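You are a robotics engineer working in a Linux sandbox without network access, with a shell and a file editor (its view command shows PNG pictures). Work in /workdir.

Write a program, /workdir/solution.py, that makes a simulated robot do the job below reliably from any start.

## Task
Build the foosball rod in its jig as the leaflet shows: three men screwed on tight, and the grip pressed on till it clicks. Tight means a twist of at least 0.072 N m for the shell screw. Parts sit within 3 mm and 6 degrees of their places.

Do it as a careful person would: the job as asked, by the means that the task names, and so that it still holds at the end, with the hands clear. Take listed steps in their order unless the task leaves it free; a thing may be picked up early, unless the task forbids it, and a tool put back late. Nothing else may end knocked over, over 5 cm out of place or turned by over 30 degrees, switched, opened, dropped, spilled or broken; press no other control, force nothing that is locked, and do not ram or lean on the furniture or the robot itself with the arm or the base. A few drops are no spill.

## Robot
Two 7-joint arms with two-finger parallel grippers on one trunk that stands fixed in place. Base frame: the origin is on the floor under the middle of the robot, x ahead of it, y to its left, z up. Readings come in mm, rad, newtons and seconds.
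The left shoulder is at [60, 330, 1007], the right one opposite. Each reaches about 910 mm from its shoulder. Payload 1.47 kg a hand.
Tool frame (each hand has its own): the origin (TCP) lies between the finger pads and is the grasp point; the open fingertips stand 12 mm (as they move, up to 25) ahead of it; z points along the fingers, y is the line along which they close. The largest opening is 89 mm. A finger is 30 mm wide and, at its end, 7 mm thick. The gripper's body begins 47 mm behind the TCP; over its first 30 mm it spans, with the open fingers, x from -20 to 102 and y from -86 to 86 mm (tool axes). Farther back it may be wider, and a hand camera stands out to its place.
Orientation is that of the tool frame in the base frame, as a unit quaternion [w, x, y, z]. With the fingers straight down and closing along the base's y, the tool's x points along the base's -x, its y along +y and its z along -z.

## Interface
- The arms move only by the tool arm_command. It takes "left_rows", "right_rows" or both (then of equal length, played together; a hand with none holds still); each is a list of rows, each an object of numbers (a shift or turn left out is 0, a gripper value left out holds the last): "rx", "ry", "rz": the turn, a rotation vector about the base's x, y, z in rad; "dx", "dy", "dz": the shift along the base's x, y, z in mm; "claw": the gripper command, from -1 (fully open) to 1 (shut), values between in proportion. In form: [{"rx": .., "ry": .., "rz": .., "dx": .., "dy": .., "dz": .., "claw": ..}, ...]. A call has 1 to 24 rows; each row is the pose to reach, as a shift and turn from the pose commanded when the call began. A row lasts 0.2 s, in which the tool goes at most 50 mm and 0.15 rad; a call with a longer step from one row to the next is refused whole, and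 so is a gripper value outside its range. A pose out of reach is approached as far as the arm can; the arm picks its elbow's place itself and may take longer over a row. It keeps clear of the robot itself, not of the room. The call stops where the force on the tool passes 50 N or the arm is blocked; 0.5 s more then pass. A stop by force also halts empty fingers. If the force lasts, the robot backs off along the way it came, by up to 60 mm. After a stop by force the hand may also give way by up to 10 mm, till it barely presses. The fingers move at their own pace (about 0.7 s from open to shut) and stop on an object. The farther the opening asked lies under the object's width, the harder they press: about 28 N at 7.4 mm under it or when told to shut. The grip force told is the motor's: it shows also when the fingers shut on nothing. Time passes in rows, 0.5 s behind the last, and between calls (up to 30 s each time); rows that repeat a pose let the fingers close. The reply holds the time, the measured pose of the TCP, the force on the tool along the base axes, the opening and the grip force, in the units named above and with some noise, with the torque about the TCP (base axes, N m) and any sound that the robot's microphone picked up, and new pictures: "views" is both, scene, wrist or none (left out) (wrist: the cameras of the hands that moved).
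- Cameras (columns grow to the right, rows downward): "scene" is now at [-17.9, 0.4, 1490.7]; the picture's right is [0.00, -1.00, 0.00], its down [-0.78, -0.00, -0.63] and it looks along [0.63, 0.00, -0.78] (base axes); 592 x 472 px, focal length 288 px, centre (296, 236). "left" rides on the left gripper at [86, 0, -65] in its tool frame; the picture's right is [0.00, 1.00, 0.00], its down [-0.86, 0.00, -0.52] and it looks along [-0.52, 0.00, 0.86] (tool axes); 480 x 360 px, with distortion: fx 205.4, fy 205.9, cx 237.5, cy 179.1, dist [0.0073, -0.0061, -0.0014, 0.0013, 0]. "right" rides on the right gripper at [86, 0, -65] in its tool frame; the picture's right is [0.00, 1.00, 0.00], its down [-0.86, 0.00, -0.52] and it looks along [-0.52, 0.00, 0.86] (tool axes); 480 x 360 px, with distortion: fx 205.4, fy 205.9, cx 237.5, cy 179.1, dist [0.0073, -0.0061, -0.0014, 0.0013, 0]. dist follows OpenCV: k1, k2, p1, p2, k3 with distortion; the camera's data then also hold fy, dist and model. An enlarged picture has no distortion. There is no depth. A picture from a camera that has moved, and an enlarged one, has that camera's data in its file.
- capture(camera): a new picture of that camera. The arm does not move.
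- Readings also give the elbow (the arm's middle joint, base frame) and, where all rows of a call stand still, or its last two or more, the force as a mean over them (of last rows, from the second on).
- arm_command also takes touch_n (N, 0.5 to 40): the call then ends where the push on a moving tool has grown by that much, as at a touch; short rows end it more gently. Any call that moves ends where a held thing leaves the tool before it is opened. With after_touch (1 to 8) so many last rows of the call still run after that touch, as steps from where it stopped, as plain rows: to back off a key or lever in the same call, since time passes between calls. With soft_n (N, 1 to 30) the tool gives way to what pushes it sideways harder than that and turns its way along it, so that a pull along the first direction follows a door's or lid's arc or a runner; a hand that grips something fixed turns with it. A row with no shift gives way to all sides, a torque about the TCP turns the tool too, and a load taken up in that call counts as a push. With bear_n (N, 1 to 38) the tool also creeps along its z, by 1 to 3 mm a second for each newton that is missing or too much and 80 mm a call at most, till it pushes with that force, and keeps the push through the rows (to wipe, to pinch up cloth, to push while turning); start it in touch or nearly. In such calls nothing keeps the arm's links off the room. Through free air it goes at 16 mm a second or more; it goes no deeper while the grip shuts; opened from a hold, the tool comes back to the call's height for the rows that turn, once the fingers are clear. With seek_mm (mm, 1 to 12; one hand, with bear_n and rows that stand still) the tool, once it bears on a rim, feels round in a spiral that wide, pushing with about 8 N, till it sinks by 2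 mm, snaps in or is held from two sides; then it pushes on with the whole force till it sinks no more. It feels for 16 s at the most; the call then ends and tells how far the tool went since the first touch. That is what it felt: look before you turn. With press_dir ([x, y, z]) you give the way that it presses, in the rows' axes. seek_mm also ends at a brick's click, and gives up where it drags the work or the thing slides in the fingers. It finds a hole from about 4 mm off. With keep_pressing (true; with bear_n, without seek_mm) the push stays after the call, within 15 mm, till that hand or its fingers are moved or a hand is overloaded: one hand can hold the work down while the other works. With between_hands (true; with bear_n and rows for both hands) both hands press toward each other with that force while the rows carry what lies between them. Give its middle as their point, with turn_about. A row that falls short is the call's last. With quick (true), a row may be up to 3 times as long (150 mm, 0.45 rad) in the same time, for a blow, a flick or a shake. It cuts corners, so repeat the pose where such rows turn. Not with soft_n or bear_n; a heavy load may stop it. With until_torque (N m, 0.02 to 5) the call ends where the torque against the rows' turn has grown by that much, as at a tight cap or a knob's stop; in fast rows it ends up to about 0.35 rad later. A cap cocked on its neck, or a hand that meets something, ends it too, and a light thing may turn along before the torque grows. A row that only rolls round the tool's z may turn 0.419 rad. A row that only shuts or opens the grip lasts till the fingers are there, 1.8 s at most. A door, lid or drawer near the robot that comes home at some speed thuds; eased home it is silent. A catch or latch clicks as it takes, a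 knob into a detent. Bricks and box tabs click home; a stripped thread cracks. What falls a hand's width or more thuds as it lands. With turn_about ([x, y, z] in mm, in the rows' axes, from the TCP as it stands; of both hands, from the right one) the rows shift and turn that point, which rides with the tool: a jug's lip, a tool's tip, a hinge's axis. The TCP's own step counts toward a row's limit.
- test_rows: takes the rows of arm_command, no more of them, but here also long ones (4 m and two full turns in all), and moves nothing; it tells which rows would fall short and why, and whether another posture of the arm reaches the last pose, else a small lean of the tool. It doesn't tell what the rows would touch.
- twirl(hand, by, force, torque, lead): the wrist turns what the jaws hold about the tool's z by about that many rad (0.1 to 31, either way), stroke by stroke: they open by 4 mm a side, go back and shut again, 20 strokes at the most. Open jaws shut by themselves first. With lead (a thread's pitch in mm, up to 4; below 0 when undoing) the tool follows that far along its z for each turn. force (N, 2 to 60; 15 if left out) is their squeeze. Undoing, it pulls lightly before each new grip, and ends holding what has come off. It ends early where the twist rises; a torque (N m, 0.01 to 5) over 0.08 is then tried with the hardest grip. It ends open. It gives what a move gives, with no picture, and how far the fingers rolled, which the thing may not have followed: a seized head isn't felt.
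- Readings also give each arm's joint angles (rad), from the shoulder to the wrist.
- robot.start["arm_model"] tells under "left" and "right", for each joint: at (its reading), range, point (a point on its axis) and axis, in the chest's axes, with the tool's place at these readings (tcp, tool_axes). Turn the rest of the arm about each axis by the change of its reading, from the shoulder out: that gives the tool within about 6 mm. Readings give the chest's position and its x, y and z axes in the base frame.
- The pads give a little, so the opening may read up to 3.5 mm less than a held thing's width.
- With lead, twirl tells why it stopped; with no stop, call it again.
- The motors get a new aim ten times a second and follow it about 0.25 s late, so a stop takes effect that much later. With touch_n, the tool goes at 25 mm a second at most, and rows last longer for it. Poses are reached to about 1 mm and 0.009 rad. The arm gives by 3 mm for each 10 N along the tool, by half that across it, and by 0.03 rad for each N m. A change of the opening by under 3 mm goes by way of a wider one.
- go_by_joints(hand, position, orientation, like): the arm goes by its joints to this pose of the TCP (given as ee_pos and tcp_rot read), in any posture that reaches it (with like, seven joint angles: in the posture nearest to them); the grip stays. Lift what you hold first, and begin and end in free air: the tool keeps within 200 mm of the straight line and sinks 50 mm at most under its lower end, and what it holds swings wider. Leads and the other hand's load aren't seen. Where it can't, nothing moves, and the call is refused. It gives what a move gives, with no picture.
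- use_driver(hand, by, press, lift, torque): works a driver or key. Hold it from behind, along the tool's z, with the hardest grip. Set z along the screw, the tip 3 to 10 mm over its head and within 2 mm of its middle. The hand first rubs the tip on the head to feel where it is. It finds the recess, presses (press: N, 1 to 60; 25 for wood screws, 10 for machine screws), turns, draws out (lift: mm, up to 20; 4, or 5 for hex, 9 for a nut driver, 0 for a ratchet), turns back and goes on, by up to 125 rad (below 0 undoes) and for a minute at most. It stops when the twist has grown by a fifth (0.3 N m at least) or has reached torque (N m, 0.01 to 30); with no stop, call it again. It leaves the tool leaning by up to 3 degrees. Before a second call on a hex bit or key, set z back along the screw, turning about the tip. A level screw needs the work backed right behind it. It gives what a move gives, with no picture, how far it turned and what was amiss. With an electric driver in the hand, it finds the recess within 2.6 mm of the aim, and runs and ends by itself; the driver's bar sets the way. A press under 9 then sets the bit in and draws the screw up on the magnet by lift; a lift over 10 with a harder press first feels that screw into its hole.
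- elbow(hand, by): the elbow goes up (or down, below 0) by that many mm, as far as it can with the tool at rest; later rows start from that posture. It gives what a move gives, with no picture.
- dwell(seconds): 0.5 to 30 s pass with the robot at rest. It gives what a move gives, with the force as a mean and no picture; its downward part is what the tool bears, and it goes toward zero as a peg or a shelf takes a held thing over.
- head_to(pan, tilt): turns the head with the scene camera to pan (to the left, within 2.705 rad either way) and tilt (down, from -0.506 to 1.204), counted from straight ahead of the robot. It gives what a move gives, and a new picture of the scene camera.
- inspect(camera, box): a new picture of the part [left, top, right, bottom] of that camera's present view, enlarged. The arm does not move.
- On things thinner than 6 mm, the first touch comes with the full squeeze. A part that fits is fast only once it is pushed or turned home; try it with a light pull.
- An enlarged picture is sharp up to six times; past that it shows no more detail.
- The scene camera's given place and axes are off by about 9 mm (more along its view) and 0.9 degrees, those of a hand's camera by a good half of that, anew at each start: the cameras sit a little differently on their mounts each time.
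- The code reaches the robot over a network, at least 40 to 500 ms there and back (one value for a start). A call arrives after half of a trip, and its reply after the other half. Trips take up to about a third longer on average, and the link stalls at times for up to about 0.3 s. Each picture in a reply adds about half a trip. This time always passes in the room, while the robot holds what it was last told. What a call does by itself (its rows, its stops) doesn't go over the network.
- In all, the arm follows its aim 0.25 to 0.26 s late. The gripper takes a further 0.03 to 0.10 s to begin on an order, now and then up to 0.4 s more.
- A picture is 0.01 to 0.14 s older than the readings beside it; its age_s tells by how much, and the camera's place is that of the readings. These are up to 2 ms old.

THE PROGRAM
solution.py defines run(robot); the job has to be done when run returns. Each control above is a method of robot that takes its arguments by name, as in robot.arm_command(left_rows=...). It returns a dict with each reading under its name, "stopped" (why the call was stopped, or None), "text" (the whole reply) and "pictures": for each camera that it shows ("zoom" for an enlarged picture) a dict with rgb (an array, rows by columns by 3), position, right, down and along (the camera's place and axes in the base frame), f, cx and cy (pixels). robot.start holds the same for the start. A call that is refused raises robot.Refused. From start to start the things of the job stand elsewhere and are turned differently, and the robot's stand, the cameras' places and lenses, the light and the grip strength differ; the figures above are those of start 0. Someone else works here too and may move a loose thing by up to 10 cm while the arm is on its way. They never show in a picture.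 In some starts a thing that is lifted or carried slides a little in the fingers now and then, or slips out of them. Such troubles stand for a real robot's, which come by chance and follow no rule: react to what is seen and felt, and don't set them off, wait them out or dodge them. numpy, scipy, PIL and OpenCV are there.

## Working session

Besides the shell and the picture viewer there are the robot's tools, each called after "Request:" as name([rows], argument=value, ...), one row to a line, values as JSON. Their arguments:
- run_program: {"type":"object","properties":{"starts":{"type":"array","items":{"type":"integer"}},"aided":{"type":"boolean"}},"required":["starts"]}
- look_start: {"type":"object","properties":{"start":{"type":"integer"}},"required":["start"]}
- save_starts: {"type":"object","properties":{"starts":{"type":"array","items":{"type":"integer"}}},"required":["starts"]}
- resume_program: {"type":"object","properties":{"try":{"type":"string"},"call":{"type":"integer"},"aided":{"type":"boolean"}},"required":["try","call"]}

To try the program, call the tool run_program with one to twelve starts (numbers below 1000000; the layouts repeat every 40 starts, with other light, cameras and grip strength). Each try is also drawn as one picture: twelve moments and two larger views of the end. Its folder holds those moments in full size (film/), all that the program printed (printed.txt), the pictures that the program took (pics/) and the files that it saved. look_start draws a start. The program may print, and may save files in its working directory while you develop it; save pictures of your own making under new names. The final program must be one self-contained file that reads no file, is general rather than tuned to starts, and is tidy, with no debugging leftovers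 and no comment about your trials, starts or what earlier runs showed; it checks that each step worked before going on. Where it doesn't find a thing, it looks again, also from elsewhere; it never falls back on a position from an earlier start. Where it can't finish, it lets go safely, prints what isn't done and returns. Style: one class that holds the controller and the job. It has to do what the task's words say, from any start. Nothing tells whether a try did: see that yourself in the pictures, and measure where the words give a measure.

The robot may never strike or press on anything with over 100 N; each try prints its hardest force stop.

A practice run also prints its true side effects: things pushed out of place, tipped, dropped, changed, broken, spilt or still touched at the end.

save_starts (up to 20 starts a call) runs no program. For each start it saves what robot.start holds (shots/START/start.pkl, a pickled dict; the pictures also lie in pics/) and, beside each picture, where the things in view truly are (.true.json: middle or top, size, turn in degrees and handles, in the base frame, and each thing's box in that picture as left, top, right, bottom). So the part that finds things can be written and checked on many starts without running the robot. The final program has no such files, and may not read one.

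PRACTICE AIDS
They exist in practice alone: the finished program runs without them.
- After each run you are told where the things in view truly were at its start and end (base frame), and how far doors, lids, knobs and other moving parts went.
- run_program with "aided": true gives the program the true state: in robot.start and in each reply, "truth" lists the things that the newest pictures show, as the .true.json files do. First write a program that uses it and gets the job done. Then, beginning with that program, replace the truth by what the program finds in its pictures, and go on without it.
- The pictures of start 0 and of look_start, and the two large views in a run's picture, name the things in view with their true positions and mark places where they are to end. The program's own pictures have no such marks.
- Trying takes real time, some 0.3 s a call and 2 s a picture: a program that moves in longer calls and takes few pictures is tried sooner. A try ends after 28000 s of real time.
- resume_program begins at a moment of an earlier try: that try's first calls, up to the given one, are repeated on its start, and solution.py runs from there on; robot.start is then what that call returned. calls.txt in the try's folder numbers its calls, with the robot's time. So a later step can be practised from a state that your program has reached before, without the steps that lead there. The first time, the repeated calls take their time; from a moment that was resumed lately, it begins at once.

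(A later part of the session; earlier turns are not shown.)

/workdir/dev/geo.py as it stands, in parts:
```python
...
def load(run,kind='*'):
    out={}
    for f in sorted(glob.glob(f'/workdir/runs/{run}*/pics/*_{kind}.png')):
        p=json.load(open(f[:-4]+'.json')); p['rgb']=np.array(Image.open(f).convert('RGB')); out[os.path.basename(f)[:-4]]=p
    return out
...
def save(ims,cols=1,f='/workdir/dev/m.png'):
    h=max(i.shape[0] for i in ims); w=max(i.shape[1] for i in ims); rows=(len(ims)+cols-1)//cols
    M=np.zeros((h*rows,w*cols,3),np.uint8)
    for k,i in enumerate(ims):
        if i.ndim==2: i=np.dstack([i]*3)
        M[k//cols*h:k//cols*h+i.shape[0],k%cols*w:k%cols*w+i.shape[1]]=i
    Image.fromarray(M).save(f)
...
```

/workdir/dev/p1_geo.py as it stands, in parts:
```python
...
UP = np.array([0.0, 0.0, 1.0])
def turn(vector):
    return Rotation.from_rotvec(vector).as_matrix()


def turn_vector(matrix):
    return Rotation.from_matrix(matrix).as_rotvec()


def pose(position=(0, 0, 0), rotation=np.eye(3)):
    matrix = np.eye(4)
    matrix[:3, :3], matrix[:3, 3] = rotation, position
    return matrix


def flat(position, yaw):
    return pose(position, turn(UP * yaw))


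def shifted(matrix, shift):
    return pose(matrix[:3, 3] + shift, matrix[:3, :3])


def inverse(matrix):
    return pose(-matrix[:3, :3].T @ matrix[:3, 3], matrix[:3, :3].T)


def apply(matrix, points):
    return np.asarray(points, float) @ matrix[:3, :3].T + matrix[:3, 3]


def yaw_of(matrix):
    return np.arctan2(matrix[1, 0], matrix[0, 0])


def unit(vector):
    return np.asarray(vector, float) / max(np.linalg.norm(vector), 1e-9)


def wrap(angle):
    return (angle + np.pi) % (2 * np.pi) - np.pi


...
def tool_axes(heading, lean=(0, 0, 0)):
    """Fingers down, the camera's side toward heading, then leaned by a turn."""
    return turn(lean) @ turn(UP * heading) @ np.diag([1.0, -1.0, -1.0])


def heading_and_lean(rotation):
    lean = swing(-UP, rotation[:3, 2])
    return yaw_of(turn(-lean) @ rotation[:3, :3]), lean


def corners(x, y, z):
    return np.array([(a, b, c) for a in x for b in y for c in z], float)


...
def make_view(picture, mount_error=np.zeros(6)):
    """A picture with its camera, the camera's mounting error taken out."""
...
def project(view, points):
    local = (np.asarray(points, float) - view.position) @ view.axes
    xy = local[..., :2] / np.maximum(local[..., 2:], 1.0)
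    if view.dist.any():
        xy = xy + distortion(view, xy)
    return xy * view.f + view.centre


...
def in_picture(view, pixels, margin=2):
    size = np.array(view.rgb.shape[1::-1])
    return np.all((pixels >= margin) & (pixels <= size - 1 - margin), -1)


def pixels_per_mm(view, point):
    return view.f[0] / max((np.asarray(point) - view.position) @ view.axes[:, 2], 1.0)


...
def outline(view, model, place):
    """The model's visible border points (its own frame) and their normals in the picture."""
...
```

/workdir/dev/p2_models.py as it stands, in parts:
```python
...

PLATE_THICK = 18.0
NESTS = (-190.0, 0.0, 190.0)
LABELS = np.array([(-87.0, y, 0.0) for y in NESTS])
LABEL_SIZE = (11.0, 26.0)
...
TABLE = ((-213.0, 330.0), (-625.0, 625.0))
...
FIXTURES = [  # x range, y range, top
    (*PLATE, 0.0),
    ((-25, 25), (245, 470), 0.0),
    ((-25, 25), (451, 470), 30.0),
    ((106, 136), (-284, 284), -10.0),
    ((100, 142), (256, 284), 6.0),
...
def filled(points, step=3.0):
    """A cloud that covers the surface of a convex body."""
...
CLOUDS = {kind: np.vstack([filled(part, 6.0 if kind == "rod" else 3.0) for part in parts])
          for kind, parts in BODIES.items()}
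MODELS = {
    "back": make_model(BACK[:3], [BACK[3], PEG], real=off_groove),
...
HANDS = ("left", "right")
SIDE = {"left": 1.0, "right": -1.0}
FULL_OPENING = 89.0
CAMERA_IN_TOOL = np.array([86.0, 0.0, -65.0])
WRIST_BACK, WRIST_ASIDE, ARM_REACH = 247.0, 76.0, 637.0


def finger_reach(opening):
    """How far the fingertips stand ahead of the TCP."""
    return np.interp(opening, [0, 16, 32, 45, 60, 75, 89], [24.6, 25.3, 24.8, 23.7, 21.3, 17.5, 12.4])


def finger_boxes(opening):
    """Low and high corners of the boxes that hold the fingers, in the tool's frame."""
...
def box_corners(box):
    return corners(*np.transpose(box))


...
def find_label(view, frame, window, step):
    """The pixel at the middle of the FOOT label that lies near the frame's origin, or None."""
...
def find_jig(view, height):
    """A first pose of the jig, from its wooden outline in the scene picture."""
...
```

View /workdir/dev/m.png

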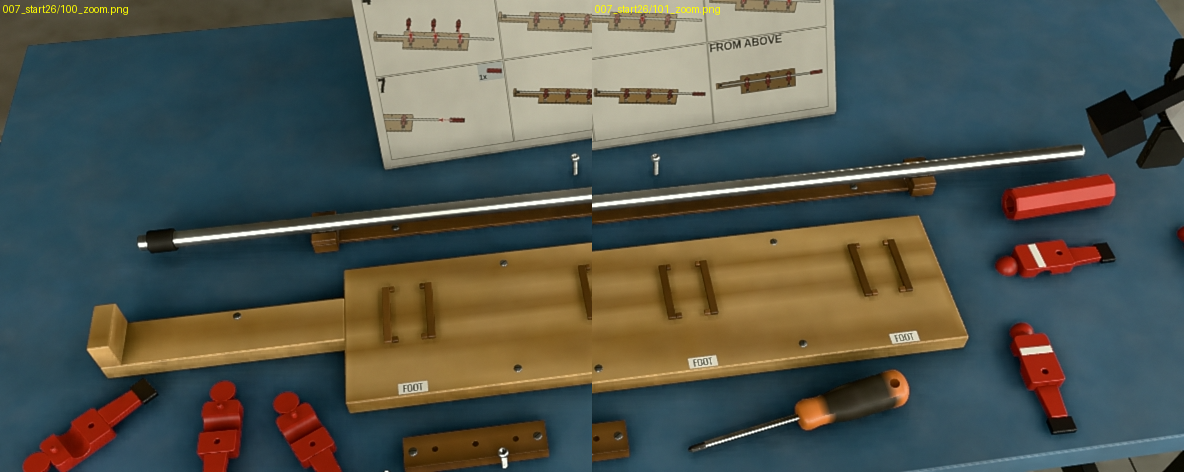

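```bash
cd /workdir/dev; cat > p3_core.py <<'E'
def reach_margin(hand, tool):
    """How much farther the arm could stretch at this pose of the tool."""
    toward = tool[:3, 3] - WRIST_BACK * tool[:3, 2] - SHOULDER[hand]
    aside = toward - (toward @ tool[:3, 2]) * tool[:3, 2]
    return ARM_REACH - np.linalg.norm(toward - WRIST_ASIDE * unit(aside))


def bearing(hand, tool):
    """The direction from the shoulder to the wrist."""
    x, y, _ = tool[:3, 3] - WRIST_BACK * tool[:3, 2] - SHOULDER[hand]
    return np.arctan2(y, x)


def wrist_twist(hand, tool):
    return wrap(heading_and_lean(tool)[0] - bearing(hand, tool))


def within_reach(hand, tool):
    """The arm gets there with the last joint off its stops and the wrist still bent."""
    toward = unit(tool[:3, 3] - WRIST_BACK * tool[:3, 2] - SHOULDER[hand])
    margin = reach_margin(hand, tool)
    return (0 < margin < ARM_REACH - 170 and abs(wrist_twist(hand, tool)) < 2.65
            and np.arcsin(toward @ tool[:3, 2]) < np.interp(margin, (0, 100, 300), (0.85, 0.5, 0.15)))


class Trouble(Exception):
    """A step has not worked."""


class RodBuilder:
    """The controller and the job."""

    def __init__(self, robot):
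        self.robot = robot
        self.readings = dict(robot.start)
        self.cameras = dict(robot.start["pictures"])
        self.mounts = {}
        for hand in HANDS:
            view = make_view(self.cameras[hand])
            self.mounts[hand] = inverse(self.tool(hand)) @ pose(view.position, view.axes)
        self.mount_error = {camera: np.zeros(6) for camera in CAMERAS}
        self.sightings = []
        self.jig = None
        self.things = []
        self.held = {hand: None for hand in HANDS}
        self.done = []

    # ---------------------------------------------------------------- readings

    def call(self, control, **arguments):
        reply = getattr(self.robot, control)(**arguments)
        self.readings.update(reply)
        return reply

    def tool(self, hand):
        w, x, y, z = self.readings[hand + "_tcp_rot"]
        return pose(self.readings[hand + "_ee_pos"], Rotation.from_quat([x, y, z, w]).as_matrix())

    def opening(self, hand):
        return self.readings[hand + "_gripper_width"]

    def force(self, hand):
        return np.array(self.readings[hand + "_contact_force"])

    def in_jig(self, point):
        return apply(inverse(self.jig), point)

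    # ------------------------------------------------------------------ motion

    def path(self, hand, goal):
        """The poses on the way to a goal, by share of the way, and the turn that it takes."""
        start = self.tool(hand)
        (heading, lean), (end_heading, end_lean) = heading_and_lean(start), heading_and_lean(goal)
        twist = SIDE[hand] * self.readings[hand + "_joint angles"][6]
        twist += wrap(wrist_twist(hand, start) - twist)
        change = wrap(end_heading - heading)
        if abs(change) > 0.5:
            change = wrist_twist(hand, goal) - twist + bearing(hand, goal) - bearing(hand, start)

        def at(share):
            return pose(start[:3, 3] + share * (goal[:3, 3] - start[:3, 3]),
                        tool_axes(heading + share * change, lean + share * (end_lean - lean)))

        return at, np.hypot(change, 1.3 * np.linalg.norm(end_lean - lean))

    def move(self, goals, step=40.0, hold=0, opening=None, **options):
        """Moves the hands together in straight lines; gives why they stopped early, or None."""
        paths = {hand: self.path(hand, goal) for hand, goal in goals.items()}
        count = max(max(angle / 0.13, np.linalg.norm(at(1)[:3, 3] - at(0)[:3, 3]) / step)
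                    for at, angle in paths.values())
        shares = np.r_[np.linspace(0, 1, int(count) + 2), np.ones(hold)]
        for first in range(0, len(shares) - 1, 22):
            rows = {hand + "_rows": [make_row(at(shares[first]), at(share), opening)
                                     for share in shares[first + 1:first + 23]]
                    for hand, (at, _) in paths.items()}
            stopped = self.call("arm_command", **rows, **options)["stopped"]
            if stopped:
                return stopped
        return None

    def go(self, goals, **options):
        """A move through free air, which has to arrive."""
        for _ in range(3):
            stopped = self.move(goals, **options)
            if stopped and "force" in stopped:
                raise Trouble("a hand met something on its way")
            self.check_load()
            goals = {hand: goal for hand, goal in goals.items() if gap(self.tool(hand), goal) > 5}
            if not goals:
                return
        raise Trouble("a pose is out of reach")

    def travel(self, hand, goal, opening=None):
        """Up, across over whatever stands in between, and down to the goal."""
        other = HANDS[hand == "left"]
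        if np.linalg.norm(self.tool(other)[:3, 3] - PARKING[other]) > 20:
            self.park(other)
        start = self.tool(hand)
        level = self.top_between(start[:3, 3], goal[:3, 3]) + 15
        lifts = [max(level - self.lowest(hand, tool), 0.0) for tool in (start, goal)]
        if lifts[0] > 2:
            self.go({hand: shifted(start, UP * lifts[0])}, step=20)
        self.go({hand: shifted(goal, UP * lifts[1])}, opening=opening, hold=1)
        if lifts[1] > 2:
            self.go({hand: goal}, step=15, hold=1)

    def park(self, *hands):
        for hand in hands:
            tool = self.tool(hand)
            if tool[2, 3] < PARKING[hand][2] - 200:
                self.go({hand: shifted(tool, UP * 80)})
        self.go({hand: pose(PARKING[hand], tool_axes(SIDE[hand] * np.pi / 2)) for hand in hands})

    def lowest(self, hand, tool):
        points = np.vstack([box_corners(box) for box in finger_boxes(30.0)[:2]])
        if self.held[hand]:
            points = np.vstack([points, apply(self.held[hand].in_hand, CLOUDS[self.held[hand].kind])])
        return apply(tool, points)[:, 2].min()

    def top_between(self, start, end):
        if self.jig is None:
            return -np.inf
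        points = self.obstacles()
        way = (end - start)[:2]
        share = np.clip((points[:, :2] - start[:2]) @ way / max(way @ way, 1e-9), 0, 1)
        near = np.linalg.norm(points[:, :2] - start[:2] - np.outer(share, way), axis=1) < 110
        near &= points[:, 2] < self.jig[2, 3] + 60
        return points[near, 2].max(initial=self.jig[2, 3] + 15)

    def obstacles(self, but=None):
        held = [but, *self.held.values()]
        return np.vstack([apply(self.jig, FIXTURE_CLOUD)] + [
            apply(thing.pose, CLOUDS[thing.kind]) for thing in self.things
            if not any(thing is other for other in held)])

    def check_load(self):
        for hand, thing in self.held.items():
            if thing and self.opening(hand) < thing.gripped_width - 3.5:
                self.held[hand] = None
                raise Trouble(f"the {thing.kind} slipped out of the {hand} hand")

    # ----------------------------------------------------------------- looking

    def aim(self, camera):
        """The camera's view as it stands now, without taking a picture."""
        picture = dict(self.cameras[camera])
        if camera in HANDS:
            place = self.tool(camera) @ self.mounts[camera]
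            picture.update(zip(("right", "down", "along", "position"), place[:3].T))
        return make_view(picture, self.mount_error[camera])

    def enlarge(self, camera, middle, zoom):
        size = np.array(self.cameras[camera]["rgb"].shape[1::-1])
        half = size / 2 / np.clip(zoom, 1, 6)
        middle = np.clip(middle, half, size - half)
        box = np.clip(np.round([*(middle - half), *(middle + half)]), 0, [*size, *size])
        picture = self.call("inspect", camera=camera, box=box.tolist())["pictures"]["zoom"]
        view = make_view(picture, self.mount_error[camera])
        if camera in HANDS:
            view.hidden = [apply(self.tool(camera), box_corners(box + FINGER_MARGIN))
                           for box in finger_boxes(self.opening(camera))]
        return view

    def look(self, camera, points):
        """An enlarged picture that holds these points."""
        view = self.aim(camera)
        size = np.array(view.rgb.shape[1::-1])
        pixels = np.clip(project(view, points), 0, size)
        low, high = pixels.min(0), pixels.max(0)
        return self.enlarge(camera, (low + high) / 2, (size / np.maximum(high - low, 1)).min())

    # ------------------------------------------------------------- calibration

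    def sight_label(self, camera, index, window):
        frame = self.jig @ pose(LABELS[index])
        half = np.array(LABEL_SIZE) / 2 + window
        if not in_picture(self.aim(camera), project(self.aim(camera), frame[:3, 3]), 20):
            return False
        view = self.look(camera, apply(frame, corners(*np.c_[-half, half], [0])))
        pixel = find_label(view, frame, window, 0.4 if camera == "scene" else 0.15)
        if pixel is not None:
            self.sightings.append((camera, {**view.picture, "rgb": None}, index, pixel))
            self.adjust()
        return pixel is not None

    def adjust(self):
        """Fits the jig's pose and the cameras' mounting errors to all sightings of its labels."""
        spread = np.array([3.0, 3.0, 3.0, 0.006, 0.006, 0.006])

        def misses(values):
            jig, errors = flat(values[:3], values[3]), dict(zip(CAMERAS, values[4:].reshape(3, 6)))
            result = [errors[camera] / spread / (2 if camera == "scene" else 1) for camera in CAMERAS]
            result.append([(values[2] - USUAL_HEIGHT) / 40, values[3]])
            for camera, picture, index, pixel in self.sightings:
                view, label = make_view(picture, errors[camera]), apply(jig, LABELS[index])
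                miss = (project(view, label) - pixel) / 0.6
                result.append(miss / (1 + (miss / 4) ** 2) ** 0.25)
            return np.concatenate(result)

        first = np.r_[self.jig[:3, 3], yaw_of(self.jig), np.ravel([self.mount_error[c] for c in CAMERAS])]
        values = least_squares(misses, first, x_scale=np.r_[3, 3, 3, 0.006, np.tile(spread, 3)]).x
        self.jig = flat(values[:3], values[3])
        self.mount_error = dict(zip(CAMERAS, values[4:].reshape(3, 6)))

    def turn_head(self, pan, tilt):
        self.cameras["scene"] = self.call("head_to", pan=pan, tilt=tilt)["pictures"]["scene"]

    def locate_jig(self):
        for pan, tilt in ((0.0, 0.85), (0.4, 0.85), (-0.4, 0.85), (0.0, 0.6)):
            self.turn_head(pan, tilt)
            self.jig, self.sightings = find_jig(self.aim("scene"), USUAL_HEIGHT), []
            if self.jig is not None and sum(self.sight_label("scene", i, 45) for i in (1, 0, 2)) >= 2:
                return
        self.jig = None
        raise Trouble("the jig is not to be seen")

    def calibrate(self, hand):
        """Looks at two of the jig's labels from all round, to learn how the hand's camera sits."""
        pair = (1, 1 + int(SIDE[hand]))
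        middle = apply(self.jig, LABELS[list(pair)].mean(0))
        outward = np.arctan2(*(middle - SHOULDER[hand])[1::-1])
        count = 0
        for index, (twist, lean) in enumerate(((2.3, 0), (0.8, 0.35), (-0.8, -0.35), (-2.3, 0),
                                               (-1.5, 0.3), (0, 0), (1.5, -0.3))):
            rotation = tool_axes(outward - SIDE[hand] * twist, turn(UP * outward)[:, 0] * lean)
            camera = apply(pose((0, 0, 0), rotation), self.mounts[hand][:3, 3] + 220 * self.mounts[hand][:3, 2])
            if within_reach(hand, pose(middle - camera, rotation)):
                self.travel(hand, pose(middle - camera, rotation))
                self.call("dwell", seconds=0.5)
                count += sum(self.sight_label(hand, label, 8 if count > 3 else 22) for label in pair)
            if index >= 3 and count >= 7:
                return
        raise Trouble(f"the {hand} camera does not find the jig's labels")

    def table_views(self):
        """The whole table in enlarged pictures of the scene camera."""
        view = self.aim("scene")
        pixels = project(view, apply(self.jig, corners(*TABLE, [-PLATE_THICK])))
        size = np.array(view.rgb.shape[1::-1])
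        low, high = np.clip(pixels.min(0) - 4, 0, size), np.clip(pixels.max(0) + 4, 0, size)
        zoom = min(size[1] / (high[1] - low[1]), 4.5)
        width = size[0] / zoom
        count = int(np.ceil((high[0] - low[0] - 12) / (width - 12)))
        return [self.enlarge("scene", (column, (low[1] + high[1]) / 2), zoom)
                for column in np.linspace(low[0] + width / 2, high[0] - width / 2, count)]
E
python3 - <<'E'
import re
p=open('/workdir/dev/p1_geo.py').read()
p=p.replace('''def corners(x, y, z):''','''def gap(a, b):
    """How far two poses lie apart; a turn counts as at an arm of 100 mm."""
    return np.linalg.norm(np.r_[a[:3, 3] - b[:3, 3], 100 * turn_vector(a[:3, :3] @ b[:3, :3].T)])


def corners(x, y, z):''')
open('/workdir/dev/p1_geo.py','w').write(p)
p=open('/workdir/dev/p2_models.py').read()
p=p.replace('''FULL_OPENING = 89.0
CAMERA_IN_TOOL = np.array([86.0, 0.0, -65.0])
''','''CAMERAS = HANDS + ("scene",)
SHOULDER = {hand: np.array([60.0, 330.0 * SIDE[hand], 1007.0]) for hand in HANDS}
PARKING = {hand: np.array([300.0, 560.0 * SIDE[hand], 1060.0]) for hand in HANDS}
FULL_OPENING = 89.0
FINGER_MARGIN = np.array([[-1.0], [1.0]])
''')
p=p.replace('''def finger_reach(opening):''','''def make_row(start, goal, opening=None):
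    values = np.r_[goal[:3, 3] - start[:3, 3], turn_vector(goal[:3, :3] @ start[:3, :3].T)]
    row = dict(zip(("dx", "dy", "dz", "rx", "ry", "rz"), values.tolist()))
    if opening is not None:
        row["claw"] = float(1 - 2 * opening / FULL_OPENING)
    return row


def finger_reach(opening):''')
p=p.replace('''PLATE_THICK = 18.0
''','''USUAL_HEIGHT = 760.0  # of the plate above the floor; only a first guess for the search
PLATE_THICK = 18.0
''')
p=p.replace('''MODELS = {''','''FIXTURE_CLOUD = np.vstack([filled(corners(x, y, (-PLATE_THICK, top)), 5.0) for x, y, top in FIXTURES])
MODELS = {''')
open('/workdir/dev/p2_models.py','w').write(p)
E
cat > devwrap.py <<'E'


# ---- development only
import pickle, sys, time, traceback, json
np.set_printoptions(suppress=True, precision=2, linewidth=200)
def note(*a):
    print(*a, file=LOG); LOG.flush()
class Spy:
    def __init__(s, robot, n=0):
        s.r, s.n, s.start, s.Refused = robot, n, robot.start, robot.Refused
    def __getattr__(s, name):
        f = getattr(s.r, name)
        def g(**k):
            try:
                o = f(**k)
            except s.Refused as e:
                note('   REFUSED', name, e); raise
            s.n += 1
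            hs = [h for h in HANDS if h + '_rows' in k or k.get('hand') == h]
            opts = {a: b for a, b in k.items() if 'rows' not in a}
            t = ' '.join(f"{h[0]}x{len(k.get(h+'_rows',[]))} {np.round(o[h+'_ee_pos'],1).tolist()} F{o[h+'_contact_force']} T{o[h+'_ft_torque']} w{o[h+'_gripper_width']} g{o[h+'_grasp_force']}" for h in hs)
            extra = [l for l in o['text'].split('\n') if not l.startswith(('left', 'right', 'time:', 'chest', 'head pan', 'stopped'))] if name not in ('inspect', 'capture', 'head_to') else ''
            note(f"   #{s.n} t{o.get('time',0):.0f} {name.replace('arm_command','')} {opts or ''} {t}", 'STOP:' + o['stopped'] if o.get('stopped') else '', ' | '.join(extra)[:400])
            return o
        return g
def checkpoint(b, tag=''):
    d = {k: v for k, v in b.__dict__.items() if k != 'robot'}
    d['readings'] = {k: v for k, v in d['readings'].items() if k != 'pictures'}
    pickle.dump(d, open(f'ck_{b.robot.n}.pkl', 'wb')); note('CHECKPOINT', b.robot.n, tag)
def make_builder(robot, resume=None):
    global LOG
    LOG = open('log.txt', 'w')
    if resume:
        import glob
        b = RodBuilder.__new__(RodBuilder)
        b.__dict__.update(pickle.load(open(glob.glob(f'/workdir/runs/{resume[0]}_*/ck_{resume[1]}.pkl')[0], 'rb')))
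        b.robot = Spy(robot, resume[1]); b.readings.update(robot.start)
        return b
    return RodBuilder(Spy(robot))
E
cat > x1.py <<'E'
def run(robot):
    b = make_builder(robot)
    try:
        b.park(*HANDS)
        b.locate_jig()
        note(b.jig[:3,3], yaw_of(b.jig), b.mount_error)
        views = b.table_views()
        pickle.dump(dict(jig=b.jig, views=views), open('views.pkl','wb'))
        print(b.jig[:3,3], yaw_of(b.jig), len(b.sightings), len(views))
    except Exception:
        print(traceback.format_exc())
E
cat > mk.sh <<'E'
#!/bin/bash
cd /workdir/dev; cat p1_geo.py <(echo; echo) p2_models.py p3_core.py $( [ -f p4_job.py ] && echo p4_job.py ) devwrap.py $1 > ../solution.py; python3 -c "import ast;ast.parse(open('/workdir/solution.py').read())"
E
chmod +x mk.sh; ./mk.sh x1.py; cd ..; time python3 -c "import solution; print({k:len(v) for k,v in solution.CLOUDS.items()}, len(solution.FIXTURE_CLOUD))"
```

```text
{'back': 2026, 'front': 1992, 'grip': 2854, 'screw': 136, 'rod': 2624} 19400
real	0m0.612s
user	0m0.661s
sys	0m0.083s
```

Request:
run_program(starts=[0,1,2,3,4,5,6,7,8,9])

```text
start 0: the program ran to its end; ended at 16 s after 9 calls; force stops 0; side effects: none; picture: runs/008_start0/film.png
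truly, at the start (base frame, mm): foosball man back shell middle [520.0, 106.0, 749.0], turned 156.0 degrees; foosball man front shell middle [576.0, -665.0, 746.0], turned -164.0 degrees; foosball man back shell middle [594.0, 386.0, 749.0], turned -67.0 degrees; foosball man front shell middle [548.0, -428.0, 746.0], turned -106.0 degrees; foosball man back shell middle [581.0, 294.0, 749.0], turned -87.0 degrees; foosball man front shell middle [786.0, -638.0, 746.0], turned 83.0 degrees; spare foosball rod middle [814.0, -130.0, 760.0], turned 180.0 degrees; shell screw middle [569.0, 248.0, 753.0], turned -50.0 degrees; shell screw middle [519.0, -72.0, 753.0], turned 107.0 degrees; shell screw middle [771.0, 18.0, 753.0], turned -69.0 degrees; rod grip middle [649.0, -482.0, 756.0], turned -26.0 degrees; cross screwdriver middle [547.0, -252.0, 755.0], turned 92.0 degrees
truly, at the end (base frame, mm): foosball man back shell middle [520.0, 106.0, 749.0], turned 156.0 degrees; foosball man front shell middle [576.0, -665.0, 746.0], turned -164.0 degrees; foosball man back shell middle [594.0, 386.0, 749.0], turned -67.0 degrees; foosball man front shell middle [548.0, -428.0, 746.0], turned -106.0 degrees; foosball man back shell middle [581.0, 294.0, 749.0], turned -87.0 degrees; foosball man front shell middle [786.0, -638.0, 746.0], turned 83.0 degrees; spare foosball rod middle [814.0, -130.0, 760.0], turned 180.0 degrees; shell screw middle [569.0, 248.0, 753.0], turned -50.0 degrees; shell screw middle [519.0, -72.0, 753.0], turned 107.0 degrees; rod grip middle [649.0, -482.0, 756.0], turned -26.0 degrees
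[ 715.31 -120.76  753.39] -0.004993958368988297 3 3

start 1: the program ran to its end; ended at 12 s after 9 calls; force stops 0; side effects: none; picture: runs/008_start1/film.png
truly, at the start (base frame, mm): foosball man back shell middle [586.0, 170.0, 749.0], turned -87.0 degrees; foosball man front shell middle [650.0, -542.0, 746.0], turned -155.0 degrees; foosball man back shell middle [577.0, 257.0, 749.0], turned -89.0 degrees; foosball man front shell middle [554.0, -488.0, 746.0], turned -166.0 degrees; foosball man back shell middle [599.0, 389.0, 749.0], turned -100.0 degrees; foosball man front shell middle [712.0, -643.0, 746.0], turned -88.0 degrees; spare foosball rod middle [814.0, -130.0, 760.0], turned 180.0 degrees; shell screw middle [523.0, 46.0, 753.0], turned 38.0 degrees; shell screw middle [491.0, -288.0, 753.0], turned 4.0 degrees; shell screw middle [763.0, 228.0, 753.0], turned 118.0 degrees; rod grip middle [745.0, -459.0, 756.0], turned -6.0 degrees; cross screwdriver middle [550.0, -284.0, 755.0], turned 83.0 degrees
truly, at the end (base frame, mm): foosball man back shell middle [586.0, 170.0, 749.0], turned -87.0 degrees; foosball man front shell middle [650.0, -542.0, 746.0], turned -155.0 degrees; foosball man back shell middle [577.0, 257.0, 749.0], turned -89.0 degrees; foosball man front shell middle [554.0, -488.0, 746.0], turned -166.0 degrees; foosball man back shell middle [599.0, 389.0, 749.0], turned -100.0 degrees; foosball man front shell middle [712.0, -643.0, 746.0], turned -88.0 degrees; spare foosball rod middle [814.0, -130.0, 760.0], turned 180.0 degrees; shell screw middle [523.0, 46.0, 753.0], turned 38.0 degrees; shell screw middle [491.0, -288.0, 753.0], turned 4.0 degrees; shell screw middle [763.0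, 228.0, 753.0], turned 118.0 degrees; rod grip middle [745.0, -459.0, 756.0], turned -6.0 degrees
[ 671.93 -136.71  747.89] 0.0029942535056003854 3 3

start 2: the program ran to its end; ended at 11 s after 9 calls; force stops 0; side effects: none; picture: runs/008_start2/film.png
truly, at the start (base frame, mm): foosball man back shell middle [520.0, 176.0, 749.0], turned -88.0 degrees; foosball man front shell middle [498.0, -425.0, 746.0], turned 111.0 degrees; foosball man back shell middle [525.0, 234.0, 749.0], turned -90.0 degrees; foosball man front shell middle [517.0, -523.0, 746.0], turned 95.0 degrees; foosball man back shell middle [520.0, 333.0, 749.0], turned 165.0 degrees; foosball man front shell middle [544.0, -645.0, 746.0], turned -108.0 degrees; spare foosball rod middle [764.0, -130.0, 760.0], turned -180.0 degrees; shell screw middle [452.0, -46.0, 753.0], turned -68.0 degrees; shell screw middle [462.0, -14.0, 753.0], turned 54.0 degrees; shell screw middle [727.0, -141.0, 753.0], turned 114.0 degrees; rod grip middle [696.0, -493.0, 756.0], turned -6.0 degrees; cross screwdriver middle [482.0, -206.0, 755.0], turned 94.0 degrees
truly, at the end (base frame, mm): foosball man back shell middle [520.0, 176.0, 749.0], turned -88.0 degrees; foosball man front shell middle [498.0, -425.0, 746.0], turned 111.0 degrees; foosball man back shell middle [525.0, 234.0, 749.0], turned -90.0 degrees; foosball man front shell middle [517.0, -523.0, 746.0], turned 95.0 degrees; foosball man back shell middle [520.0, 333.0, 749.0], turned 165.0 degrees; foosball man front shell middle [544.0, -645.0, 746.0], turned -108.0 degrees; spare foosball rod middle [764.0, -130.0, 760.0], turned -180.0 degrees; shell screw middle [452.0, -46.0, 753.0], turned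 -68.0 degrees; shell screw middle [462.0, -14.0, 753.0], turned 54.0 degrees; shell screw middle [727.0, -141.0, 753.0], turned 114.0 degrees; rod grip middle [696.0, -493.0, 756.0], turned -6.0 degrees
[ 653.84 -121.47  743.05] -0.006912123549113689 3 3

start 3: the program ran to its end; ended at 11 s after 9 calls; force stops 0; side effects: none; picture: runs/008_start3/film.png
truly, at the start (base frame, mm): foosball man back shell middle [426.0, 368.0, 749.0], turned -79.0 degrees; foosball man front shell middle [455.0, -221.0, 746.0], turned 84.0 degrees; foosball man back shell middle [439.0, 429.0, 749.0], turned -90.0 degrees; foosball man front shell middle [506.0, -308.0, 746.0], turned -86.0 degrees; foosball man back shell middle [431.0, 494.0, 749.0], turned -87.0 degrees; foosball man front shell middle [490.0, -439.0, 746.0], turned 70.0 degrees; spare foosball rod middle [664.0, 70.0, 760.0], turned 180.0 degrees; shell screw middle [471.0, 573.0, 753.0], turned 25.0 degrees; shell screw middle [396.0, -173.0, 753.0], turned -160.0 degrees; shell screw middle [382.0, 101.0, 753.0], turned -129.0 degrees; rod grip middle [736.0, -293.0, 756.0], turned -34.0 degrees; cross screwdriver middle [395.0, -46.0, 755.0], turned 86.0 degrees
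truly, at the end (base frame, mm): foosball man back shell middle [426.0, 368.0, 749.0], turned -79.0 degrees; foosball man front shell middle [455.0, -221.0, 746.0], turned 84.0 degrees; foosball man back shell middle [439.0, 429.0, 749.0], turned -90.0 degrees; foosball man front shell middle [506.0, -308.0, 746.0], turned -86.0 degrees; foosball man back shell middle [431.0, 494.0, 749.0], turned -87.0 degrees; foosball man front shell middle [490.0, -439.0, 746.0], turned 70.0 degrees; spare foosball rod middle [664.0, 70.0, 760.0], turned 180.0 degrees; shell screw middle [471.0, 573.0, 753.0], turned 25.0 degrees; shell screw middle [396.0, -173.0, 753.0], turned -160.0 degrees; shell screw middle [382.0, 101.0, 753.0], turned -129.0 degrees; rod grip middle [736.0, -293.0, 756.0], turned -34.0 degrees
[540.81  55.79 754.63] -0.01977670245206862 3 3

start 4: the program ran to its end; ended at 11 s after 9 calls; force stops 0; side effects: none; picture: runs/008_start4/film.png
truly, at the start (base frame, mm): foosball man back shell middle [455.0, 278.0, 749.0], turned 29.0 degrees; foosball man front shell middle [488.0, -303.0, 746.0], turned 95.0 degrees; foosball man back shell middle [490.0, 384.0, 749.0], turned 94.0 degrees; foosball man front shell middle [467.0, -416.0, 746.0], turned -128.0 degrees; foosball man back shell middle [483.0, 510.0, 749.0], turned -120.0 degrees; foosball man front shell middle [591.0, -598.0, 746.0], turned 38.0 degrees; spare foosball rod middle [714.0, -30.0, 760.0], turned 180.0 degrees; shell screw middle [386.0, 357.0, 753.0], turned 153.0 degrees; shell screw middle [398.0, 109.0, 753.0], turned 54.0 degrees; shell screw middle [672.0, 205.0, 753.0], turned 4.0 degrees; rod grip middle [604.0, -357.0, 756.0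], turned -16.0 degrees; cross screwdriver middle [436.0, -81.0, 755.0], turned 79.0 degrees
truly, at the end (base frame, mm): foosball man back shell middle [455.0, 278.0, 749.0], turned 29.0 degrees; foosball man front shell middle [488.0, -303.0, 746.0], turned 95.0 degrees; foosball man back shell middle [490.0, 384.0, 749.0], turned 94.0 degrees; foosball man front shell middle [467.0, -416.0, 746.0], turned -128.0 degrees; foosball man back shell middle [483.0, 510.0, 749.0], turned -120.0 degrees; foosball man front shell middle [591.0, -598.0, 746.0], turned 38.0 degrees; spare foosball rod middle [714.0, -30.0, 760.0], turned 180.0 degrees; shell screw middle [386.0, 357.0, 753.0], turned 153.0 degrees; shell screw middle [398.0, 109.0, 753.0], turned 54.0 degrees; shell screw middle [672.0, 205.0, 753.0], turned 4.0 degrees; rod grip middle [604.0, -357.0, 756.0], turned -16.0 degrees
[582.09 -23.71 749.47] 0.0001248860751090484 3 3

start 5: the program ran to its end; ended at 13 s after 9 calls; force stops 0; side effects: none; picture: runs/008_start5/film.png
truly, at the start (base frame, mm): foosball man back shell middle [479.0, 302.0, 749.0], turned -77.0 degrees; foosball man front shell middle [467.0, -282.0, 746.0], turned -96.0 degrees; foosball man back shell middle [462.0, 377.0, 749.0], turned -85.0 degrees; foosball man front shell middle [476.0, -361.0, 746.0], turned -106.0 degrees; foosball man back shell middle [448.0, 493.0, 749.0], turned -171.0 degrees; foosball man front shell middle [598.0, -516.0, 746.0], turned -168.0 degrees; spare foosball rod middle [714.0, 20.0, 760.0], turned -180.0 degrees; shell screw middle [680.0, 323.0, 753.0], turned -31.0 degrees; shell screw middle [760.0, 53.0, 753.0], turned -148.0 degrees; shell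 screw middle [390.0, 252.0, 753.0], turned 40.0 degrees; rod grip middle [604.0, -340.0, 756.0], turned -38.0 degrees; cross screwdriver middle [419.0, -63.0, 755.0], turned 86.0 degrees
truly, at the end (base frame, mm): foosball man back shell middle [479.0, 302.0, 749.0], turned -77.0 degrees; foosball man front shell middle [467.0, -282.0, 746.0], turned -96.0 degrees; foosball man back shell middle [462.0, 377.0, 749.0], turned -85.0 degrees; foosball man front shell middle [476.0, -361.0, 746.0], turned -106.0 degrees; foosball man back shell middle [448.0, 493.0, 749.0], turned -171.0 degrees; foosball man front shell middle [598.0, -516.0, 746.0], turned -168.0 degrees; spare foosball rod middle [714.0, 20.0, 760.0], turned -180.0 degrees; shell screw middle [390.0, 252.0, 753.0], turned 40.0 degrees; rod grip middle [604.0, -340.0, 756.0], turned -38.0 degrees
[609.71  13.32 739.92] -0.014512828048521352 3 3

start 6: the program ran to its end; ended at 11 s after 9 calls; force stops 0; side effects: none; picture: runs/008_start6/film.png
truly, at the start (base frame, mm): foosball man back shell middle [536.0, 265.0, 749.0], turned -78.0 degrees; foosball man front shell middle [581.0, -327.0, 746.0], turned -100.0 degrees; foosball man back shell middle [517.0, 341.0, 749.0], turned -79.0 degrees; foosball man front shell middle [521.0, -427.0, 746.0], turned -77.0 degrees; foosball man back shell middle [540.0, 484.0, 749.0], turned -67.0 degrees; foosball man front shell middle [621.0, -566.0, 746.0], turned 148.0 degrees; spare foosball rod middle [764.0, -30.0, 760.0], turned 180.0 degrees; shell screw middle [721.0, -27.0, 753.0], turned -52.0 degrees; shell screw middle [500.0, 207.0, 753.0], turned 56.0 degrees; shell screw middle [485.0, 15.0,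 753.0], turned 60.0 degrees; rod grip middle [673.0, -430.0, 756.0], turned -42.0 degrees; cross screwdriver middle [512.0, -173.0, 755.0], turned 88.0 degrees
truly, at the end (base frame, mm): foosball man back shell middle [536.0, 265.0, 749.0], turned -78.0 degrees; foosball man front shell middle [581.0, -327.0, 746.0], turned -100.0 degrees; foosball man back shell middle [517.0, 341.0, 749.0], turned -79.0 degrees; foosball man front shell middle [521.0, -427.0, 746.0], turned -77.0 degrees; foosball man back shell middle [540.0, 484.0, 749.0], turned -67.0 degrees; foosball man front shell middle [621.0, -566.0, 746.0], turned 148.0 degrees; spare foosball rod middle [764.0, -30.0, 760.0], turned 180.0 degrees; shell screw middle [721.0, -27.0, 753.0], turned -52.0 degrees; shell screw middle [500.0, 207.0, 753.0], turned 56.0 degrees; shell screw middle [485.0, 15.0, 753.0], turned 60.0 degrees; rod grip middle [673.0, -430.0, 756.0], turned -42.0 degrees
[661.7  -26.14 748.95] 0.0030981791879263606 3 3

start 7: the program ran to its end; ended at 11 s after 9 calls; force stops 0; side effects: none; picture: runs/008_start7/film.png
truly, at the start (base frame, mm): foosball man back shell middle [577.0, 336.0, 749.0], turned 117.0 degrees; foosball man front shell middle [538.0, -307.0, 746.0], turned 153.0 degrees; foosball man back shell middle [592.0, 430.0, 749.0], turned -86.0 degrees; foosball man front shell middle [628.0, -480.0, 746.0], turned -86.0 degrees; foosball man back shell middle [569.0, 549.0, 749.0], turned -54.0 degrees; foosball man front shell middle [648.0, -328.0, 746.0], turned 147.0 degrees; spare foosball rod middle [814.0, 20.0, 760.0], turned 180.0 degrees; shell screw middle [498.0, 448.0, 753.0], turned -153.0 degrees;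 shell screw middle [515.0, 238.0, 753.0], turned -63.0 degrees; shell screw middle [529.0, 45.0, 753.0], turned 141.0 degrees; rod grip middle [757.0, -363.0, 756.0], turned -24.0 degrees; cross screwdriver middle [523.0, -122.0, 755.0], turned 91.0 degrees
truly, at the end (base frame, mm): foosball man back shell middle [577.0, 336.0, 749.0], turned 117.0 degrees; foosball man front shell middle [538.0, -307.0, 746.0], turned 153.0 degrees; foosball man back shell middle [592.0, 430.0, 749.0], turned -86.0 degrees; foosball man front shell middle [628.0, -480.0, 746.0], turned -86.0 degrees; foosball man back shell middle [569.0, 549.0, 749.0], turned -54.0 degrees; foosball man front shell middle [648.0, -328.0, 746.0], turned 147.0 degrees; spare foosball rod middle [814.0, 20.0, 760.0], turned 180.0 degrees; shell screw middle [498.0, 448.0, 753.0], turned -153.0 degrees; shell screw middle [515.0, 238.0, 753.0], turned -63.0 degrees; shell screw middle [529.0, 45.0, 753.0], turned 141.0 degrees; rod grip middle [757.0, -363.0, 756.0], turned -24.0 degrees
[679.32  12.64 758.67] -0.023563001289591507 3 3

start 8: the program ran to its end; ended at 16 s after 9 calls; force stops 0; side effects: none; picture: runs/008_start8/film.png
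truly, at the start (base frame, mm): foosball man back shell middle [558.0, 194.0, 749.0], turned -57.0 degrees; foosball man front shell middle [505.0, -579.0, 746.0], turned -18.0 degrees; foosball man back shell middle [530.0, 282.0, 749.0], turned -92.0 degrees; foosball man front shell middle [536.0, -371.0, 746.0], turned -98.0 degrees; foosball man back shell middle [542.0, 405.0, 749.0], turned -74.0 degrees; foosball man front shell middle [612.0, -479.0, 746.0], turned 33.0 degrees; spare foosball rod middle [764.0, -80.0, 760.0], turned -180.0 degrees; shell screw middle [464.0, 31.0, 753.0], turned 2.0 degrees; shell screw middle [525.0, 79.0, 753.0], turned 13.0 degrees; shell screw middle [479.0, 242.0, 753.0], turned -56.0 degrees; rod grip middle [708.0, -412.0, 756.0], turned -21.0 degrees; cross screwdriver middle [490.0, -221.0, 755.0], turned 86.0 degrees
truly, at the end (base frame, mm): foosball man back shell middle [558.0, 194.0, 749.0], turned -57.0 degrees; foosball man front shell middle [505.0, -579.0, 746.0], turned -18.0 degrees; foosball man back shell middle [530.0, 282.0, 749.0], turned -92.0 degrees; foosball man front shell middle [536.0, -371.0, 746.0], turned -98.0 degrees; foosball man back shell middle [542.0, 405.0, 749.0], turned -74.0 degrees; foosball man front shell middle [612.0, -479.0, 746.0], turned 33.0 degrees; spare foosball rod middle [764.0, -80.0, 760.0], turned -180.0 degrees; shell screw middle [464.0, 31.0, 753.0], turned 2.0 degrees; shell screw middle [525.0, 79.0, 753.0], turned 13.0 degrees; shell screw middle [479.0, 242.0, 753.0], turned -56.0 degrees; rod grip middle [708.0, -412.0, 756.0], turned -21.0 degrees
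[648.75 -87.67 762.05] -0.014842576039900288 3 3

start 9: the program ran to its end; ended at 14 s after 9 calls; force stops 0; side effects: none; picture: runs/008_start9/film.png
truly, at the start (base frame, mm): foosball man back shell middle [492.0, 207.0, 749.0], turned -112.0 degrees; foosball man front shell middle [471.0, -372.0, 747.0], turned -111.0 degrees; foosball man back shell middle [468.0, 299.0, 749.0], turned -78.0 degrees; foosball man front shell middle [468.0, -481.0, 746.0], turned -107.0 degrees; foosball man back shell middle [538.0, 420.0, 749.0], turned 105.0 degrees; foosball man front shell middle [549.0, -643.0, 746.0], turned -127.0 degrees; spare foosball rod middle [714.0, -80.0, 760.0], turned 180.0 degrees; shell screw middle [412.0, 102.0, 753.0], turned -39.0 degrees; shell screw middle [754.0, 141.0, 753.0], turned 104.0 degrees; shell screw middle [480.0, -14.0, 753.0], turned 36.0 degrees; rod grip middle [603.0, -493.0, 756.0], turned -21.0 degrees; cross screwdriver middle [434.0, -132.0, 755.0], turned 92.0 degrees
truly, at the end (base frame, mm): foosball man back shell middle [492.0, 207.0, 749.0], turned -112.0 degrees; foosball man front shell middle [471.0, -372.0, 747.0], turned -111.0 degrees; foosball man back shell middle [468.0, 299.0, 749.0], turned -78.0 degrees; foosball man front shell middle [468.0, -481.0, 746.0], turned -107.0 degrees; foosball man back shell middle [538.0, 420.0, 749.0], turned 105.0 degrees; foosball man front shell middle [549.0, -643.0, 746.0], turned -127.0 degrees; spare foosball rod middle [714.0, -80.0, 760.0], turned 180.0 degrees; shell screw middle [412.0, 102.0, 753.0], turned -39.0 degrees; shell screw middle [754.0, 141.0, 753.0], turned 104.0 degrees; shell screw middle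 [480.0, -14.0, 753.0], turned 36.0 degrees; rod grip middle [603.0, -493.0, 756.0], turned -21.0 degrees
[584.67 -81.39 768.49] -0.006398401161241979 3 3
```

```bash
cd /workdir/dev; cat > off.py <<'E'
import pickle,sys,json,time,glob
exec(open('/workdir/dev/p1_geo.py').read()); exec(open('/workdir/dev/p2_models.py').read())
import geo
def truth(i): return json.load(open(f'/workdir/shots/{i%40}/pics/000_scene.true.json'))['things']
def true_jig(i):
    r=[t['centre'] for t in truth(i) if 'spare' in t['name']][0]; return flat((r[0]-121,r[1],758),0)
def data(i):
    d=pickle.load(open(glob.glob(f'/workdir/runs/*_start{i}/views.pkl')[-1],'rb')); return d['jig'],d['views']
def draw(view,model,place,im=None):
    im=view.rgb.copy() if im is None else im; pts,n=outline(view,model,place)
    for p in project(view,apply(place,pts)): cv2.circle(im,tuple(np.round(p*16).astype(int)),12,(0,255,0),-1,cv2.LINE_AA,4)
    return im
E
cat > s1.py <<'E'
exec(open('off.py').read())
ims=[]
for i in range(10):
    jig,views=data(i); M=jig@inverse(true_jig(i))
    for t in truth(i):
        if t['name']=='shell screw':
            p=apply(M,t['centre'])
            v=max(views,key=lambda v:min(project(v,p)[0],592-project(v,p)[0]))
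            c=project(v,p)
            ims.append(cv2.resize(cv2.getRectSubPix(v.rgb,(60,60),tuple(map(float,c))),None,fx=2,fy=2,interpolation=cv2.INTER_CUBIC))
    print(i,views[0].f,pixels_per_mm(views[0],jig[:3,3]))
geo.save(ims,10)
E
python3 s1.py
```

```text
0 [1191.4 1191.4] 1.1462892327720808
1 [1143.7 1143.7] 1.1275574961474077
2 [1092.3 1092.3] 1.084477718297774
3 [931.2 931.2] 1.009170231560991
4 [1034.5 1034.5] 1.0843213513979575
5 [1022.8 1022.8] 1.049669894842685
6 [1011.4 1011.4] 1.0044703821721312
7 [1072.5 1072.5] 1.0605698148784461
8 [1092.4 1092.4] 1.1053114651089488
9 [1032.5 1032.5] 1.0974043443769568
```

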